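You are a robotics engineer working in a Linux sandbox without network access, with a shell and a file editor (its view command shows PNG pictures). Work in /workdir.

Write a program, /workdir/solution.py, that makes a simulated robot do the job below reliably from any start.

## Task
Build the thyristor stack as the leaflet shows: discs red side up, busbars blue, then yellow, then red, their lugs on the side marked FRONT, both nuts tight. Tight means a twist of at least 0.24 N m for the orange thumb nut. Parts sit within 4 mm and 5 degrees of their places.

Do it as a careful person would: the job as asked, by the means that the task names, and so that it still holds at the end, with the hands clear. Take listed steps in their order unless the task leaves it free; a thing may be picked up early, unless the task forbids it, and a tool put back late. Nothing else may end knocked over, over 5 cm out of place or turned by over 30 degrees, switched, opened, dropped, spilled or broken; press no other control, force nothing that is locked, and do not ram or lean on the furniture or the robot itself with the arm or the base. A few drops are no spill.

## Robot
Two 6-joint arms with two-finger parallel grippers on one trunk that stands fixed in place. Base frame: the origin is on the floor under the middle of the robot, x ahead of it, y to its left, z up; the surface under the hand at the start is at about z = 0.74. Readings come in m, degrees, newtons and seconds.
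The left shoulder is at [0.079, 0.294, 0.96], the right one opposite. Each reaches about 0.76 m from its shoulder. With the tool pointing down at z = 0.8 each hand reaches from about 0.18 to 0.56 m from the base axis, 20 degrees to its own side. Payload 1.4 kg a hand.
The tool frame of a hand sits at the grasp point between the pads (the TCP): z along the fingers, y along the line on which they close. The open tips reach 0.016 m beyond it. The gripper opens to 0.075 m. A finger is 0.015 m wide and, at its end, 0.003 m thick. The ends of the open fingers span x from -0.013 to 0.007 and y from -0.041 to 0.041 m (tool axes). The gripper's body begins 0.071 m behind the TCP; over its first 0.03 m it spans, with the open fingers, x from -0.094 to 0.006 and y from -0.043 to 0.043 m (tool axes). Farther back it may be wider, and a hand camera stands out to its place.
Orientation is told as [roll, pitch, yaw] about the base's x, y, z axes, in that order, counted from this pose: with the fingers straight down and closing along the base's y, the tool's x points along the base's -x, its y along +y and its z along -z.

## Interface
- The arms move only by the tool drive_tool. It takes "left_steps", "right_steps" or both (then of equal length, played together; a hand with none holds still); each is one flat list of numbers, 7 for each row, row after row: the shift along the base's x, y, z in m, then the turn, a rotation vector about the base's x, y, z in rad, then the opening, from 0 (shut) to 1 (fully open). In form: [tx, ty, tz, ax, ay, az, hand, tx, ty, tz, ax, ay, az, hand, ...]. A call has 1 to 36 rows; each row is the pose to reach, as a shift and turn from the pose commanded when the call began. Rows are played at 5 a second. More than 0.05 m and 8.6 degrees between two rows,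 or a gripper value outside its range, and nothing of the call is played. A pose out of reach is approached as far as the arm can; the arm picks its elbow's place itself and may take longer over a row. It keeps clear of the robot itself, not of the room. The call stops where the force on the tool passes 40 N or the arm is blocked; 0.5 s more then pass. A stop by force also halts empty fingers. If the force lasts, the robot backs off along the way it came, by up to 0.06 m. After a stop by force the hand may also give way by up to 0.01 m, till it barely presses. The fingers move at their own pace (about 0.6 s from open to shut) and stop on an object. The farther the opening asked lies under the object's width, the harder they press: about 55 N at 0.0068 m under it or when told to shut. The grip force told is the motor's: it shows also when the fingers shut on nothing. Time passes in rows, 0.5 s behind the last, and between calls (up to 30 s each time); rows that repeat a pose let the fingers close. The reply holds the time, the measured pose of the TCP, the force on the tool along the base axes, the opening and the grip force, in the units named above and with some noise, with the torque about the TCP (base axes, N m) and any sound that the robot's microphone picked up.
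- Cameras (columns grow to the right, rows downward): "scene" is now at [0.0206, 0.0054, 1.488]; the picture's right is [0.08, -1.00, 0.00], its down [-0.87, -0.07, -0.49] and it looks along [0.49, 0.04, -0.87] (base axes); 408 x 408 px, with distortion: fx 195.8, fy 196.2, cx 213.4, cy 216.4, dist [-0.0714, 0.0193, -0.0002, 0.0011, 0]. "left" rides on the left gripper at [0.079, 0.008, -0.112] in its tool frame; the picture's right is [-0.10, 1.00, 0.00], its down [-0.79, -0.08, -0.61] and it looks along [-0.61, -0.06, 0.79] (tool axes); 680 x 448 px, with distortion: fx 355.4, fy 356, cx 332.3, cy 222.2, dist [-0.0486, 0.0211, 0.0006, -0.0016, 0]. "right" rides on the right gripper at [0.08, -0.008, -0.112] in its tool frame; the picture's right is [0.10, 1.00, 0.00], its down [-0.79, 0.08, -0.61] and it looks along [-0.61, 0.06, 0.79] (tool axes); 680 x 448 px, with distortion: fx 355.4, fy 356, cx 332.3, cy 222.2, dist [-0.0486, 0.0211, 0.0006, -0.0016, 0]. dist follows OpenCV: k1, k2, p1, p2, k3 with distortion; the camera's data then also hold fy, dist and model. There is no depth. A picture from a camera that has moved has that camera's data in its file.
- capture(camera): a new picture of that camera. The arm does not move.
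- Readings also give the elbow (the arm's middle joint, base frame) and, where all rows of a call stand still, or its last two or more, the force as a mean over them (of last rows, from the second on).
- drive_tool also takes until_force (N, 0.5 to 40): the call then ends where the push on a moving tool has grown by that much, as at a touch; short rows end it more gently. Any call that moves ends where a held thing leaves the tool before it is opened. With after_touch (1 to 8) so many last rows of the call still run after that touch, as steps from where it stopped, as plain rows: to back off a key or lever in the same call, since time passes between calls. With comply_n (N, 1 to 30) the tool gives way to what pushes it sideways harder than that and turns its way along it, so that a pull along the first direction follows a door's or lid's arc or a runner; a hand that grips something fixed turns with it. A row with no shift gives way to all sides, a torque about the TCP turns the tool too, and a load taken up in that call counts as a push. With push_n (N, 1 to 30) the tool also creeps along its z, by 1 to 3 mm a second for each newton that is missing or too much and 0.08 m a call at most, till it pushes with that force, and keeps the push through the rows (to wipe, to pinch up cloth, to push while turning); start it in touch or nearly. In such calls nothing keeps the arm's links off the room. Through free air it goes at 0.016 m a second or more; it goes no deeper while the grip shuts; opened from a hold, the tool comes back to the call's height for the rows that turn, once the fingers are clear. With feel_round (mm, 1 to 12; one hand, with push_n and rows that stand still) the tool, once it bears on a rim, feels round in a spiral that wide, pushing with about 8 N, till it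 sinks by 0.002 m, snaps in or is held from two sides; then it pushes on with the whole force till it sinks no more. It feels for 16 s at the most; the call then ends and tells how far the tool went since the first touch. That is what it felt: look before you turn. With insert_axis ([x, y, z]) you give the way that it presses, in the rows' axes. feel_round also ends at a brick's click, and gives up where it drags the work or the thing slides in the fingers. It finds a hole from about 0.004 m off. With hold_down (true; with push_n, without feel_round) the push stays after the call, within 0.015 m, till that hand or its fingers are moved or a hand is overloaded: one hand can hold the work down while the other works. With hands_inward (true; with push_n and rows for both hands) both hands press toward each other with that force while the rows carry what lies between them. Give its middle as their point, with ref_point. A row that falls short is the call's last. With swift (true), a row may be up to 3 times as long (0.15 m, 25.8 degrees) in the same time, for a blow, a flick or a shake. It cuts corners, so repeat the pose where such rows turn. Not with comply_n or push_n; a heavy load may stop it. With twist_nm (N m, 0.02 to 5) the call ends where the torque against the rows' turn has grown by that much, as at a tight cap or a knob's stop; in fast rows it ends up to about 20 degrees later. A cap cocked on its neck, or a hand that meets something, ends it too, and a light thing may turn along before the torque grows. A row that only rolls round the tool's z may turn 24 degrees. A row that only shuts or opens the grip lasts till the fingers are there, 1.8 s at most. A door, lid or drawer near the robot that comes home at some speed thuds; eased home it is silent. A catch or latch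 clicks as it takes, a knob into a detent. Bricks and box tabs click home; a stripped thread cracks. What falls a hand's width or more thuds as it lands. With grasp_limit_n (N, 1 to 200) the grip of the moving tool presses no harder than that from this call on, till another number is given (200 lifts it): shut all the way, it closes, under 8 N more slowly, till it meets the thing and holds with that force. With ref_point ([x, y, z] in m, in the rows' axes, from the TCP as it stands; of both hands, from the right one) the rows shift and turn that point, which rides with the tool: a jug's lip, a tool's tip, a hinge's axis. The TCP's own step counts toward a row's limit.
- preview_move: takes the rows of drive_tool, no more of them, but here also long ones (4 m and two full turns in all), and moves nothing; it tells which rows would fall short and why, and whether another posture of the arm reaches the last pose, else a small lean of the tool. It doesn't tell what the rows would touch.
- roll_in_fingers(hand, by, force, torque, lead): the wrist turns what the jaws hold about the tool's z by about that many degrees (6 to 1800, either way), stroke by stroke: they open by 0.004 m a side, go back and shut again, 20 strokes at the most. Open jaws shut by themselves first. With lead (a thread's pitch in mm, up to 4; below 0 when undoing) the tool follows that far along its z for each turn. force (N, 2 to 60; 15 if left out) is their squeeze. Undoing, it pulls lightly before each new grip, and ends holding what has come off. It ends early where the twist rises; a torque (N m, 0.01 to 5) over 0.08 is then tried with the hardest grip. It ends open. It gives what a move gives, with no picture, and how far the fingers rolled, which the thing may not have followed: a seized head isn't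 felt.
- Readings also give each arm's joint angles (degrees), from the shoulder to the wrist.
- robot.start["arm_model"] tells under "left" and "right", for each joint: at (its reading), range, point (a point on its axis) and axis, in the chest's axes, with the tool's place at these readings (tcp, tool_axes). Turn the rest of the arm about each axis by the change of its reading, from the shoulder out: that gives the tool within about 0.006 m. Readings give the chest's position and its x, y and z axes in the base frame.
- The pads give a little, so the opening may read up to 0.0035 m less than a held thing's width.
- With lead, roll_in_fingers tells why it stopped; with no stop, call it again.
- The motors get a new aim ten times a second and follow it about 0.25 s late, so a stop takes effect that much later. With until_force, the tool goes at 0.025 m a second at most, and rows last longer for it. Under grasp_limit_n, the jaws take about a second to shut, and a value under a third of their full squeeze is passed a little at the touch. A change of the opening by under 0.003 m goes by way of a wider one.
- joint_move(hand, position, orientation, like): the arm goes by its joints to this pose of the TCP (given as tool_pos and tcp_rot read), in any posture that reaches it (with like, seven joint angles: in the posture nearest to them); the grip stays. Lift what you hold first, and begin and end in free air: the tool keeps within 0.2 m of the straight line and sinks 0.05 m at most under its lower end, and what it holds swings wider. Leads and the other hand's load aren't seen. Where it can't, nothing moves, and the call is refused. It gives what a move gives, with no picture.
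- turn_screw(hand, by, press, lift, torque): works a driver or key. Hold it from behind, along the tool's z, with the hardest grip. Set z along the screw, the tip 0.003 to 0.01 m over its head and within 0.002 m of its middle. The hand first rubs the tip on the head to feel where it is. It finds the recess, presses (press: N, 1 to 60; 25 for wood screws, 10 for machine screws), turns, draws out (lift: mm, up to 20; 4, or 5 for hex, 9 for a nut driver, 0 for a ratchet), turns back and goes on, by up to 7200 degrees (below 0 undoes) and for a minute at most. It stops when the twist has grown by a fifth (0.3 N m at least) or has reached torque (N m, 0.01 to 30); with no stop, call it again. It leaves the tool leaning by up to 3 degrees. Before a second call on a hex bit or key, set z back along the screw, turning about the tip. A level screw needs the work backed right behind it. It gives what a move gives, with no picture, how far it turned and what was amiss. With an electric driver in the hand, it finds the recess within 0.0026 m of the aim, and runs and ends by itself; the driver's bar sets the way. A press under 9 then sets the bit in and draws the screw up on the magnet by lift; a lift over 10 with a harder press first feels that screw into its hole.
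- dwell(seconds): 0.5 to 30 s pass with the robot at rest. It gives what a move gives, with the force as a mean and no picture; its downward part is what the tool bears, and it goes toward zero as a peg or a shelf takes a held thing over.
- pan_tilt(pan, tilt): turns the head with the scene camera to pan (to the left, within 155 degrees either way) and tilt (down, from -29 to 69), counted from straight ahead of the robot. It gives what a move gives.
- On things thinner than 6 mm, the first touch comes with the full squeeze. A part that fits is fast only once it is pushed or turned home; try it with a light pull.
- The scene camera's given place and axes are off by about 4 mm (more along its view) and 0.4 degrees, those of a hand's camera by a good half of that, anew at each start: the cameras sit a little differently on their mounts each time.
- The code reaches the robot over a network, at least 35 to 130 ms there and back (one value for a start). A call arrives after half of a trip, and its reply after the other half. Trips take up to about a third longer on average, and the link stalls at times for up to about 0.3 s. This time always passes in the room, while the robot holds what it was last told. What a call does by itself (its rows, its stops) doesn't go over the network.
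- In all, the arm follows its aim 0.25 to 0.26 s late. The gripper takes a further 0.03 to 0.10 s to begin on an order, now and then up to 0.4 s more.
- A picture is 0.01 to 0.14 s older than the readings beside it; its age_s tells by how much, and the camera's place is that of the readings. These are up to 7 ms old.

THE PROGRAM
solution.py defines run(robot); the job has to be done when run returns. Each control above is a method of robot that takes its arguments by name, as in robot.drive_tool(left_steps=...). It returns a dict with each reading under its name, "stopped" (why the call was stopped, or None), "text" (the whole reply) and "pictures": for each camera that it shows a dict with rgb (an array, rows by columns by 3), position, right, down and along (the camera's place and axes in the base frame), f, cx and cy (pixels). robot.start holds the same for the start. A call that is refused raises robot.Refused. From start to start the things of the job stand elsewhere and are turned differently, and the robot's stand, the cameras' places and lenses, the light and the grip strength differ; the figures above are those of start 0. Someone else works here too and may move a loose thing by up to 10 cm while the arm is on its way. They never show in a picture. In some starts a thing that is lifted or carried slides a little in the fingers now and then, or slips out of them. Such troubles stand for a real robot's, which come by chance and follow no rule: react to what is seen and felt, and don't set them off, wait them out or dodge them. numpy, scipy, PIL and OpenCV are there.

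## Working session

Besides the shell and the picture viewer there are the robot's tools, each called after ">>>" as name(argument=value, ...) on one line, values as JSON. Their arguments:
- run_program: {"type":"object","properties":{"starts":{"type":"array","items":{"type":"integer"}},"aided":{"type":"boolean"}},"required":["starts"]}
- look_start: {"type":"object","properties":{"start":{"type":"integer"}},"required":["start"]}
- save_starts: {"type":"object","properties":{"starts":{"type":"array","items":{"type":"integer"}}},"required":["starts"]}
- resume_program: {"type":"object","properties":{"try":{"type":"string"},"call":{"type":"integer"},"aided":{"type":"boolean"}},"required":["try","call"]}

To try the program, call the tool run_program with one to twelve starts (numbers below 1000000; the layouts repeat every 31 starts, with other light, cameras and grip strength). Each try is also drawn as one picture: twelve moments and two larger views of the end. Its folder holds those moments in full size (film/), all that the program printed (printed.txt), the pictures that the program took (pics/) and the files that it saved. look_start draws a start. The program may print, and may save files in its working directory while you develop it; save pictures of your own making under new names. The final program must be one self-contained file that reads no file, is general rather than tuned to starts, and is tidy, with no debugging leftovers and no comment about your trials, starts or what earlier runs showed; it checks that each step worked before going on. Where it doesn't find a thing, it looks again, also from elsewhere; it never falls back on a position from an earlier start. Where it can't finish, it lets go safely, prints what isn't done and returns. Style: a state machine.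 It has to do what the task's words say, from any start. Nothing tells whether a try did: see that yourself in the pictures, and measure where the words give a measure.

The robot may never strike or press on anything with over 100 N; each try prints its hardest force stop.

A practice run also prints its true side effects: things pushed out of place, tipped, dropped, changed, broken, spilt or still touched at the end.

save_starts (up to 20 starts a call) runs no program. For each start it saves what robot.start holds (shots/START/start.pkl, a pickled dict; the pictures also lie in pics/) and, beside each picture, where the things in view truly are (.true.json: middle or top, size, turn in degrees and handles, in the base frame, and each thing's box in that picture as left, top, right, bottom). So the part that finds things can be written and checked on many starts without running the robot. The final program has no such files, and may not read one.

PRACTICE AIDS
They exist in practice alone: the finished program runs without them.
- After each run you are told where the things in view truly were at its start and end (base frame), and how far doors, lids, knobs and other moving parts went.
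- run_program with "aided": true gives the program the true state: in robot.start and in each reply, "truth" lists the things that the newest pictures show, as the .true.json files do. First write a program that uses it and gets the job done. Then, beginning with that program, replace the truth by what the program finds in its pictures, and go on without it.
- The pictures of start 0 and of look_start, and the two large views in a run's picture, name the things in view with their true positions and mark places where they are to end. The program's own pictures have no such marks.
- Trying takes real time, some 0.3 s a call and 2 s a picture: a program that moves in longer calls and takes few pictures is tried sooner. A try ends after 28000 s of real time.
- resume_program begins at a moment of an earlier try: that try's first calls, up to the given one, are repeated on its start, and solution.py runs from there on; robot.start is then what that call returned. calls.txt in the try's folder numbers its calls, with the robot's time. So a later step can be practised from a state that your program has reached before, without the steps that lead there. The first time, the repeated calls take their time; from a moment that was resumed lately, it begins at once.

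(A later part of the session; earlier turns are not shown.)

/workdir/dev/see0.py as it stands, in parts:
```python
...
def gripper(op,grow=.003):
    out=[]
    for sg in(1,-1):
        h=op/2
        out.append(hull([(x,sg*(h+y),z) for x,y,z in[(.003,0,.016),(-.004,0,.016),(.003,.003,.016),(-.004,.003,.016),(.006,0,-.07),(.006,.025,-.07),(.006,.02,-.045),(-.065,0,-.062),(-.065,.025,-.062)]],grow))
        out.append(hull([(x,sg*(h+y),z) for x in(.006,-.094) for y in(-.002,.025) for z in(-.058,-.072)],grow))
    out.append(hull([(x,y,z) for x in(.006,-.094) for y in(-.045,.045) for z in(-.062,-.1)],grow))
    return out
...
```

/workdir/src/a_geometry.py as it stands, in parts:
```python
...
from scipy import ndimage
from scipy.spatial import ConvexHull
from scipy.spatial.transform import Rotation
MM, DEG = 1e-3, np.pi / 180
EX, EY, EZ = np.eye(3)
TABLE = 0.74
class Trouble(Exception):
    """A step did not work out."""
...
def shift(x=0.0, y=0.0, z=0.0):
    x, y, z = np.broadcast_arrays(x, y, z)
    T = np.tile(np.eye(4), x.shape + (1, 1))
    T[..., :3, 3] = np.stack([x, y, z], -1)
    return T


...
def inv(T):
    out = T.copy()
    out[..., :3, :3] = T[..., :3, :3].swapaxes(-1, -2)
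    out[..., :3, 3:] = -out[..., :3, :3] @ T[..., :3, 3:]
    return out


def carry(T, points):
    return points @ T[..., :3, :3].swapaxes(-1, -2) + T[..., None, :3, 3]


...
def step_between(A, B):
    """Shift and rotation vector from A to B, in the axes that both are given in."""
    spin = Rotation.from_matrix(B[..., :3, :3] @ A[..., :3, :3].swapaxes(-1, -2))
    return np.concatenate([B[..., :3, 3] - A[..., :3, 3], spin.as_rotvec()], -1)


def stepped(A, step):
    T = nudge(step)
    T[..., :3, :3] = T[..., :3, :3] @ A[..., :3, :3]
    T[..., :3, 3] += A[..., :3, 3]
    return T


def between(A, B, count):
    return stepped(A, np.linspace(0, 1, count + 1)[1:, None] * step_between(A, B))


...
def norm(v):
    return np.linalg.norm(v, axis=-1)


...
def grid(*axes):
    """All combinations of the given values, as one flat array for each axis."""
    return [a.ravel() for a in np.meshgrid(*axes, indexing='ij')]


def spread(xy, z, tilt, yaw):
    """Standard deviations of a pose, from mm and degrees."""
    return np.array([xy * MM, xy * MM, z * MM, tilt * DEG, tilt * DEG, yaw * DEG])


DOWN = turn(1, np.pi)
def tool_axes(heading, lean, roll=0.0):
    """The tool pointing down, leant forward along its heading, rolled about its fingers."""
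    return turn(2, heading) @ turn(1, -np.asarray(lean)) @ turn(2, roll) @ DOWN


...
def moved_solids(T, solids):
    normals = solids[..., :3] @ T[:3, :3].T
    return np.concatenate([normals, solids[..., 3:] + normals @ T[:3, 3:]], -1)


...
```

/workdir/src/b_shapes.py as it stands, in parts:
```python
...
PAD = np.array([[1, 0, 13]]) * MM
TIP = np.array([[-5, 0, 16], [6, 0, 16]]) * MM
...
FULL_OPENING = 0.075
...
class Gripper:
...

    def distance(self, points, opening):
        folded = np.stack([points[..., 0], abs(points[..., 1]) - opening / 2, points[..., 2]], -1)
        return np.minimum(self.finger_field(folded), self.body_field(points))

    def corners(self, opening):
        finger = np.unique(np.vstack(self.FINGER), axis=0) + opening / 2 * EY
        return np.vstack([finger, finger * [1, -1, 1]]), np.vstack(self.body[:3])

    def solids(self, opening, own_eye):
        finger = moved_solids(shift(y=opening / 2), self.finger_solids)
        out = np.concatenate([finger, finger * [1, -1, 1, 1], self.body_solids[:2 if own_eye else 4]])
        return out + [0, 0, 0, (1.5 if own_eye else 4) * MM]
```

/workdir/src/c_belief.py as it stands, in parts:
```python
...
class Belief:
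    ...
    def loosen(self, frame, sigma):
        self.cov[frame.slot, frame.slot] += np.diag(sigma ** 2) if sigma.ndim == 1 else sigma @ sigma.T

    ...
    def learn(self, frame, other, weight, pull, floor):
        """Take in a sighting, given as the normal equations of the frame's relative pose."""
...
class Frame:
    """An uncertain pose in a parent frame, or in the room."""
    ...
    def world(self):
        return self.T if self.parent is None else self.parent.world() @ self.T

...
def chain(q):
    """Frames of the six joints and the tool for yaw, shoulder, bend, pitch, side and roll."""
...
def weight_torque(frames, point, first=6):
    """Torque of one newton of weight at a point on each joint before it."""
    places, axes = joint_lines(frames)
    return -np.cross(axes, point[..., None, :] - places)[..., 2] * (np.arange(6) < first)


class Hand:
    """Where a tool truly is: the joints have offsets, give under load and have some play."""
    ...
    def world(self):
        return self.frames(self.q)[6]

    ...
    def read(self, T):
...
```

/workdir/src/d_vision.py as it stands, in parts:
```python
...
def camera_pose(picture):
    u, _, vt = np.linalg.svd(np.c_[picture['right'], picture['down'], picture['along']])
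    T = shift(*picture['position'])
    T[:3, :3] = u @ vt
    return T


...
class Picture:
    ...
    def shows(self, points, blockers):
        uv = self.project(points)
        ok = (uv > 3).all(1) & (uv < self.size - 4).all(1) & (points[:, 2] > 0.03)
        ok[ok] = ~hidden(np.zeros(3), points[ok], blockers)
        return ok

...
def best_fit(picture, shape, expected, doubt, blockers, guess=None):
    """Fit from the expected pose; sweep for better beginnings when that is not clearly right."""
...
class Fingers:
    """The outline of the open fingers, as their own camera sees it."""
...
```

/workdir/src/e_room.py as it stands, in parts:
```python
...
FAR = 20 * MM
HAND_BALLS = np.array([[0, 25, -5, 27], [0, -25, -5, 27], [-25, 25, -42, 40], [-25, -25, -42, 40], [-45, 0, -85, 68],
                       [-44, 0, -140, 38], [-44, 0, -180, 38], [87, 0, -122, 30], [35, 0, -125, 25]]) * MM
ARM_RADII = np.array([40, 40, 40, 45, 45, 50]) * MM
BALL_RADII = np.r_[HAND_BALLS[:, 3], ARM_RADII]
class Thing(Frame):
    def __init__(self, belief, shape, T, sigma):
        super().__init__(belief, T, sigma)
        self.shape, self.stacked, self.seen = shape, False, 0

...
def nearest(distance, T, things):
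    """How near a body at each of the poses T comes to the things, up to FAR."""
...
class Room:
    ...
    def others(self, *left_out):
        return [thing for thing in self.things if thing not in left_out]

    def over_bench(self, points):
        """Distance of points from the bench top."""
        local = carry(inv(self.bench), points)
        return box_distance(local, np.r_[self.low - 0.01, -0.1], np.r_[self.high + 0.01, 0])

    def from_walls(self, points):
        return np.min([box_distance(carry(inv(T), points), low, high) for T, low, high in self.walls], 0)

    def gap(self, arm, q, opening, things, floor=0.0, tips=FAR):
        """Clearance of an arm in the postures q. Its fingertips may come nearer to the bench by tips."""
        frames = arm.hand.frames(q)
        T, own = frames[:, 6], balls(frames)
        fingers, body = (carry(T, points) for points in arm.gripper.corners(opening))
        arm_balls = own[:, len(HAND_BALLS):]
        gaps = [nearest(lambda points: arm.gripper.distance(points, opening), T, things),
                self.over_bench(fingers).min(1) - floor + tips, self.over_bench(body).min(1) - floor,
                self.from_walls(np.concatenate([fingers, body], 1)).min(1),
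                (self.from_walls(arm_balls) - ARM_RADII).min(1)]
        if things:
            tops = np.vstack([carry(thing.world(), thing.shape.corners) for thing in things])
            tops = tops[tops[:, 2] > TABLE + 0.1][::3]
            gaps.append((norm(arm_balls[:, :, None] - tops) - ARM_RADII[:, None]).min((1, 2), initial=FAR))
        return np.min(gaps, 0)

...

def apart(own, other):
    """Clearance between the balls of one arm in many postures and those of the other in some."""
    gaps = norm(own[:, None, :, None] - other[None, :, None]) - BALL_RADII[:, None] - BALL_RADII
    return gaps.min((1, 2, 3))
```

```bash
cd /workdir; python3 - <<'E'
s=open('src/b_shapes.py').read()
s=s.replace("""    def distance(self, points, opening):
        folded = np.stack([points[..., 0], abs(points[..., 1]) - opening / 2, points[..., 2]], -1)
        return np.minimum(self.finger_field(folded), self.body_field(points))
""","""    def distance(self, points, opening, tips):
        \"\"\"Distance of points from the gripper, with a discount on what lies at the fingertips.\"\"\"
        folded = np.stack([points[..., 0], abs(points[..., 1]) - opening / 2, points[..., 2]], -1)
        discount = tips * np.clip(points[..., 2] / TIP[0, 2], 0, 1)
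        return np.minimum(self.finger_field(folded) + discount, self.body_field(points))
""")
open('src/b_shapes.py','w').write(s)
s=open('src/e_room.py').read()
a=s.index("    def gap(self, arm");b=s.index("def apart")
s=s[:a]+'''    def gap(self, arm, q, opening, things, tips=0.0):
        """Clearance of an arm in the postures q. Its fingertips may come nearer by tips."""
        frames = arm.hand.frames(q)
        T, links = frames[:, 6], balls(frames)[:, len(HAND_BALLS):]
        fingers, body = (carry(T, points) for points in arm.gripper.corners(opening))
        gaps = [nearest(lambda points: arm.gripper.distance(points, opening, tips), T, things),
                self.over_bench(fingers).min(1) + 2 * tips, self.over_bench(body).min(1),
                self.from_walls(np.concatenate([fingers, body], 1)).min(1),
                (self.from_walls(links) - ARM_RADII).min(1)]
        tops = np.array([carry(thing.world(), thing.shape.corners[-1:])[0] for thing in things]).reshape(-1, 3)
        gaps.append((norm(links[:, :, None] - tops) - ARM_RADII[:, None] - FAR).min((1, 2), initial=FAR))
        return np.min(gaps, 0)

    def gap_of(self, shape, T, things):
        """Clearance of a thing at the poses T from other things and the walls."""
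        return np.minimum(nearest(shape.field, T, things), self.from_walls(carry(T, shape.corners)).min(1))


'''+s[b:]
s=s.replace("""        tops = np.array([carry(thing.world(), thing.shape.corners[-1:])[0] for thing in things]).reshape(-1, 3)
        gaps.append((norm(links[:, :, None] - tops) - ARM_RADII[:, None] - FAR).min((1, 2), initial=FAR))
""","""        for thing in things:
            if thing.shape.radius > 0.1:
                points = carry(thing.world(), thing.shape.clumps[::3, 0])
                gaps.append((norm(links[:, :, None] - points) - ARM_RADII[:, None]).min((1, 2)))
""")
open('src/e_room.py','w').write(s)
s=open('src/a_geometry.py').read()
s=s.replace("from scipy.spatial import ConvexHull","from scipy.sparse.csgraph import dijkstra\nfrom scipy.spatial import ConvexHull")
open('src/a_geometry.py','w').write(s)
E
cat > src/f_arm.py <<'E'
# ---------------------------------------------------------------- driving an arm

ROW_SHIFT, ROW_TURN, MOST_ROWS = 35 * MM, 6.5 * DEG, 36


def length(A, B):
    """The rows that it takes from A to B at full pace."""
    step = step_between(A, B)
    return np.maximum(norm(step[..., :3]) / ROW_SHIFT, norm(step[..., 3:]) / ROW_TURN)


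def eased(A, B, pace):
    count = int(length(A, B) / pace) + 1
    return stepped(A, np.r_[np.arange(count) + 0.5, count][:, None] / count * step_between(A, B))


class Arm:
    """Commands are the wanted joint readings, plus a learnt trim, plus what the load bends."""

    STIFFNESS = np.array([80, 80, 80, 10, 10, 10])

    def __init__(self, robot, belief, side):
        self.robot, self.side, self.sign = robot, side, 1 if side == 'left' else -1
        self.gripper = Gripper(self.sign)
        self.hand = Hand(belief, shift(*np.add(robot.start['chest position'], [0.06, 0.3 * self.sign, 0])))
        self.take(robot.start)
        self.mounts = [inv(self.reading) @ camera_pose(robot.start['pictures'][side])]
        self.eye = Frame(belief, self.mounts[0], spread(1.5, 3.5, 0.2, 0.2), self.hand)
        self.command, self.aim, self.trim = self.reading, self.hand.q, np.zeros(6)
        self.asked, self.bear, self.load_point = self.opening, 0.0, np.zeros((1, 3))
        self.held = self.partner = self.picture = None
        self.home = shift(0.26, 0.33 * self.sign, 1.02) @ tool_axes(0.0, 10 * DEG)

    def take(self, reply):
        self.reading = shift(*reply[self.side + '_tool_pos'])
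        self.reading[:3, :3] = Rotation.from_euler('xyz', reply[self.side + '_tcp_rot'], degrees=True).as_matrix()
        self.reading = self.reading @ DOWN
        self.opening = reply[self.side + '_opening']
        self.hand.read(self.reading)

    def take_picture(self):
        data = self.robot.capture(camera=self.side)['pictures'][self.side]
        self.mounts.append(inv(self.reading) @ camera_pose(data))
        mount = stepped(self.mounts[0], np.median(step_between(self.mounts[0], np.array(self.mounts)), 0))
        self.hand.read(camera_pose(data) @ inv(mount))
        self.picture = Picture(data, self.eye)
        return self.picture

    def aimed(self):
        return self.hand.frames(self.aim)[6]

    def balls(self):
        return balls(self.hand.frames(self.hand.q))[None]

    def sag(self, q):
        """How far a newton at the load point bends each joint."""
        frames = chain(q)
        return weight_torque(frames, carry(frames[..., 6, :, :], self.load_point)[..., 0, :]) / self.STIFFNESS

    def play(self, joints, opening=None, bear=None, **options):
        """Play joint readings as rows, while the weight borne goes over to bear. Tells of a stop."""
        bears = np.linspace(self.bear, self.bear if bear is None else bear, len(joints) + 1)[1:]
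        openings = np.broadcast_to(self.asked if opening is None else opening, len(joints))
        poses = self.hand.place @ chain(joints + self.trim - bears[:, None] * self.sag(joints))[:, 6]
        for part in np.array_split(np.arange(len(poses)), (len(poses) - 1) // MOST_ROWS + 1):
            rows = np.c_[step_between(self.command, poses[part]), np.clip(openings[part] / FULL_OPENING, 0, 1)]
            try:
                reply = self.robot.drive_tool(**{self.side + '_steps': rows.ravel().tolist()}, **options)
            except self.robot.Refused as refusal:
                raise Trouble(f'a move was refused ({refusal})')
            last = part[-1]
            self.command, self.aim, self.asked, self.bear = poses[last], joints[last], openings[last], bears[last]
            self.take(reply)
            self.partner.take(reply)
            if reply['stopped']:
                self.command, self.aim = self.reading, self.hand.q
                self.trim = self.bear * self.sag(self.aim)
                return reply['stopped']

    def follow(self, way, pace=1.0, **options):
        """Go through poses in straight lines."""
        poses = np.concatenate([eased(A, B, pace) for A, B in zip([self.aimed(), *way], way)])
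        joints, ok = self.hand.joints(poses, 0.5 * DEG, 6 * DEG)
        if not ok[-1]:
            raise Trouble(f'the {self.side} arm does not reach that far')
        stop = self.play(joints, **options)
        if stop:
            raise Trouble(f'the {self.side} arm was stopped ({stop})')

    def settle(self, T, tolerance, points=PAD, tries=5):
        """Trim the commands, in free air, until some points of the tool are where T has them."""
        if length(self.aimed(), T) > 0.15:
            self.follow([T], 0.3)
        q = self.hand.joints(T)[0]
        for _ in range(tries):
            miss = carry(self.hand.world(), points) - carry(T, points)
            if norm(miss * [1, 1, 0.6]).max() < tolerance:
                break
            self.trim = np.clip(self.trim + 0.8 * (self.aim - self.hand.q), -5 * DEG, 5 * DEG)
            self.play(q[None])
        return norm(carry(self.hand.world(), points) - carry(T, points)).max()

    def fingers(self, opening, **options):
        self.play(self.aim[None], opening, **options)
E
cat > src/g_eyes.py <<'E'
# ---------------------------------------------------------------- keeping track of things

SIGHTING = spread(0.2, 0.2, 0.2, 0.2)
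CREEP = spread(0.04, 0.03, 0.02, 0.03)


def convincing(fit):
    return fit.count >= 12 and fit.share > 0.52 and fit.surprise < 30


class Eyes:
    def __init__(self, belief, room):
        self.belief, self.room = belief, room

    def calibrate(self, arm, picture):
        """Learn how a camera sits on its hand from the open fingers."""
        fit = best_fit(picture, Fingers(arm.opening), inv(arm.eye.T), self.belief.doubt(arm.hand, arm.eye),
                       Fingers.solids)
        if convincing(fit):
            self.belief.learn(arm.hand, arm.eye, fit.weight, fit.pull, spread(0.15, 0.15, 0.1, 0.1))

    def blockers(self, arm, things):
        """The solids that may hide something from an arm's camera."""
        hands = [moved_solids(each.hand.world(), each.gripper.solids(each.opening, each is arm))
                 for each in (arm, arm.partner)]
        return np.concatenate(hands + [moved_solids(thing.world(), thing.shape.solids) for thing in things])

    def fit(self, arm, thing, slack=np.zeros(6)):
        V = inv(arm.eye.world())
        blockers = moved_solids(V, self.blockers(arm, self.room.others(thing)))
        doubt = self.belief.doubt(thing, arm.eye) + np.diag(slack ** 2)
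        return best_fit(arm.picture, thing.shape, V @ thing.world(), doubt, blockers)

    def accept(self, arm, thing, fit):
        self.belief.learn(thing, arm.eye, fit.weight, fit.pull, SIGHTING)
        thing.missed = 0

    def look(self, arm):
        """Take a picture and refine the belief. Gives the things that were seen where they were expected."""
        picture = arm.take_picture()
        V = inv(arm.eye.world())
        shown = [thing for thing in self.room.things
                 if picture.shows(carry(V @ thing.world(), thing.shape.corners), Fingers.solids).any()]
        shown.sort(key=lambda thing: np.trace(self.belief.doubt(thing, arm.eye)) / thing.shape.radius)
        seen, doubtful = {}, []
        for thing in shown:
            self.belief.loosen(thing, CREEP)
            fit = self.fit(arm, thing)
            if convincing(fit):
                self.accept(arm, thing, fit)
                seen[thing] = fit
            elif fit.count >= 25:
                doubtful.append(thing)
        for thing in doubtful:
            fit = self.fit(arm, thing)
            if not convincing(fit):
                slack = spread(6, 2, 2, 5) * [1, 1, 1, 1, 1, thing.shape.symmetry > 0]
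                first, fit = fit, self.fit(arm, thing, slack)
                if not convincing(fit) or fit.share < 0.68 or fit.count < 25:
                    thing.missed += first.share < 0.4 and first.count >= 40
                    continue
                self.belief.loosen(thing, slack)
            self.accept(arm, thing, fit)
            seen[thing] = fit
        return seen
E
sed -i 's/self.shape, self.stacked, self.seen = shape, False, 0/self.shape, self.stacked, self.missed = shape, False, 0/' src/e_room.py
cat > src/h_planner.py <<'E'
# ---------------------------------------------------------------- planning

CLEAR, TIPS, HOVER = 15 * MM, 6 * MM, 30 * MM
TO_TAKE, TO_LEAVE = 15 * MM, 7 * MM


def crowding(gap):
    """The cost of a clearance."""
    return np.where(gap > 3 * MM, 25 * MM / np.maximum(gap, MM) - 25 * MM / FAR, np.inf)


def opened(width, extra):
    return min(width + extra, FULL_OPENING)


class Planner:
    def __init__(self, room, arms):
        self.room, self.arms, self.random = room, arms, np.random.default_rng(1)

    def gaps(self, arm, T, opening=None):
        """Clearance of an arm and its load at the tool poses T; below zero out of reach."""
        q, ok = arm.hand.joints(T, 2 * DEG, 11 * DEG)
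        out, things = np.full(len(T), -1.0), self.room.others(arm.held)
        if ok.any():
            opening = arm.opening if opening is None else opening
            gaps = [self.room.gap(arm, q[ok], opening, things), apart(balls(arm.hand.frames(q[ok])), arm.partner.balls())]
            if arm.held:
                load = T[ok] @ arm.held.T
                gaps += [self.room.gap_of(arm.held.shape, load, things),
                         self.room.over_bench(carry(load, arm.held.shape.corners)).min(1),
                         (norm(carry(load, arm.held.shape.corners)[:, :, None] - arm.partner.balls())
                          - BALL_RADII).min((1, 2))]
            out[ok] = np.min(gaps, 0)
        return out

    def route(self, arm, goal, opening):
        """Via poses that lead to a goal through free air: a roadmap whose edges are checked as needed."""
        ends = np.array([arm.aimed(), goal])
        end_gaps = self.gaps(arm, ends, opening)

        def free(A, B):
            T = between(A, B, int(2.5 * length(A, B)) + 2)
            need = np.minimum(CLEAR, np.min([gap - 2 * MM + 6 * MM * length(end, T)
                                             for gap, end in zip(np.maximum(end_gaps, -5 * MM), ends)], 0))
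            return (self.gaps(arm, T, opening) >= need).all()

        if free(*ends):
            return [goal]
        for count, scatter in ((120, 0.05), (400, 0.1)):
            t = np.clip(self.random.uniform(-0.4, 1.4, (count, 1)), 0, 1)
            vias = arm.hand.frames(arm.aim + t * (arm.hand.joints(goal)[0] - arm.aim))[:, 6]
            inward = arm.hand.place[:3, 3] + 0.2 * EZ - vias[:, :3, 3]
            vias[:, :3, 3] += (self.random.normal(size=(count, 3)) * scatter * self.random.random((count, 1))
                               + inward * self.random.uniform(0, 0.4, (count, 1))
                               + EZ * self.random.uniform(0, 0.15, (count, 1)))
            nodes = np.concatenate([ends, vias[self.gaps(arm, vias, opening) > CLEAR + 3 * MM][:150]])
            i, j = grid(np.arange(len(nodes)), np.arange(len(nodes)))
            cost, checked = (length(nodes[i], nodes[j]) + 1.5).reshape(len(nodes), -1), set()
            for _ in range(250):
                total, before = dijkstra(cost, indices=1, return_predecessors=True)
                if np.isinf(total[0]):
                    break
                path = [0]
                while path[-1] != 1:
                    path.append(before[path[-1]])
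                for a, b in zip(path, path[1:]):
                    if (a, b) not in checked and not free(nodes[a], nodes[b]):
                        cost[a, b] = cost[b, a] = np.inf
                        break
                    checked.add((a, b))
                else:
                    return list(nodes[path[1:]])
        raise Trouble(f'the {arm.side} arm finds no free way')

    def way_out(self, arm, T, opening, distance=50 * MM):
        """The pose that is best drawn back to from T, with the fingers moving in their own plane."""
        back = np.cross(T[:3, 1], EZ)
        angles = np.array([0, 25, 50, 70, 85, -25, -50]) * DEG
        back *= -np.sign(back @ (T[:3, 2] - T[:3, 0])) / norm(back)
        steps = np.outer(np.cos(angles), EZ) + np.outer(np.sin(angles), back)
        poses = shift(*(steps[:, None] * np.linspace(0.2, 1, 5)[:, None] * distance).reshape(-1, 3).T) @ T
        gaps = self.gaps(arm, poses, opening).reshape(-1, 5)
        return poses[5 * (gaps.mean(1) + gaps.min(1) + steps[:, 2] * MM).argmax() + 4]

    def viewpoint(self, arm, points, things, work=None, near=0.2):
        """A pose from which an arm's camera sees the points, clear of the partner's work poses."""
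        count, uniform, target = 900, self.random.uniform, points.mean(0)
        bearing = np.arctan2(*(target - arm.hand.place[:3, 3])[1::-1])
        T = tool_axes(bearing + uniform(-1.1, 1.1, count), uniform(-10, 62, count) * DEG, uniform(-0.3, 0.3, count))
        rays = np.c_[uniform(-0.6, 0.6, count), uniform(-0.45, 0.1, count), np.ones(count)]
        rays *= (uniform(near, near + 0.2, count) / norm(rays))[:, None]
        T[:, :3, 3] = target - carry(T @ arm.eye.T, rays[:, None])[:, 0]
        T = np.concatenate([[arm.aimed()], T])
        T = T[(self.gaps(arm, T, 0.0) >= FAR) & (T[:, 2, 3] > TABLE + 0.06)]
        blockers = [moved_solids(thing.world(), thing.shape.solids) for thing in things] + [Fingers.solids]
        partner = arm.partner
        if work is not None:
            busy = balls(partner.hand.frames(partner.hand.joints(work)[0]))
            T = T[apart(balls(arm.hand.frames(arm.hand.joints(T)[0])), busy) > 2 * FAR]
        for pose in [partner.hand.world()] if work is None else work[:2]:
            blockers.append(moved_solids(pose, partner.gripper.solids(partner.opening, False)))
        if not len(T):
            raise Trouble(f'the {arm.side} arm finds no place to look from')
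        blockers, own = np.concatenate(blockers), moved_solids(inv(arm.eye.T), arm.gripper.solids(0.0, True))
        scores = []
        for pose in T[:120]:
            V = inv(pose @ arm.eye.T)
            shown = arm.picture.shows(carry(V, points), np.concatenate([own, moved_solids(V, blockers)]))
            sight = carry(V, target[None])[0]
            score = shown.mean() - 0.8 * norm(sight) - 0.004 * length(arm.aimed(), pose)
            if work is None:
                score -= 0.3 * (V[:3, 2] @ sight) / norm(sight)
            else:
                other = target - (work[0] @ partner.eye.T)[:3, 3]
                score -= 0.3 * abs(V[:3, :3] @ other @ sight) / norm(other) / norm(sight)
            scores.append(score + 0.05 * (length(arm.aimed(), pose) < 0.01))
        return T[np.argmax(scores)]

    def rate(self, arm, shape, places, grips, things, extra, lift):
        """The least cost of holding a thing at each place by each grip, and the twin that has it."""
        tools = np.array([shape.grips[k][0] for k in grips])
        widths = np.array([shape.grips[k][1] for k in grips])
        T = places[:, None, None] @ shape.twins[None, None] @ tools[None, :, None]
        cost, (q, ok) = np.full(T.shape[:3], np.inf), arm.hand.joints(T)
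        for width in np.unique(widths):
            index = np.nonzero(ok & (widths == width)[:, None])
            poses, gap = T[index], np.full(len(index[0]), FAR)
            for height in (0, lift / 3, lift):
                alive = np.nonzero(gap > 3 * MM)[0]
                if len(alive):
                    joints, reached = arm.hand.joints(shift(z=height) @ poses[alive])
                    clearance = self.room.gap(arm, joints, opened(width, extra), things, TIPS)
                    gap[alive] = np.minimum(gap[alive], clearance * reached)
            strain = np.exp(-q[index][:, 2] / (22 * DEG)) * 2 + abs(q[index][:, 4:]).sum(1) * 0.3
            cost[index] = crowding(gap) + strain
        return cost.min(2), cost.argmin(2)
E
```

```text
(no output)
```

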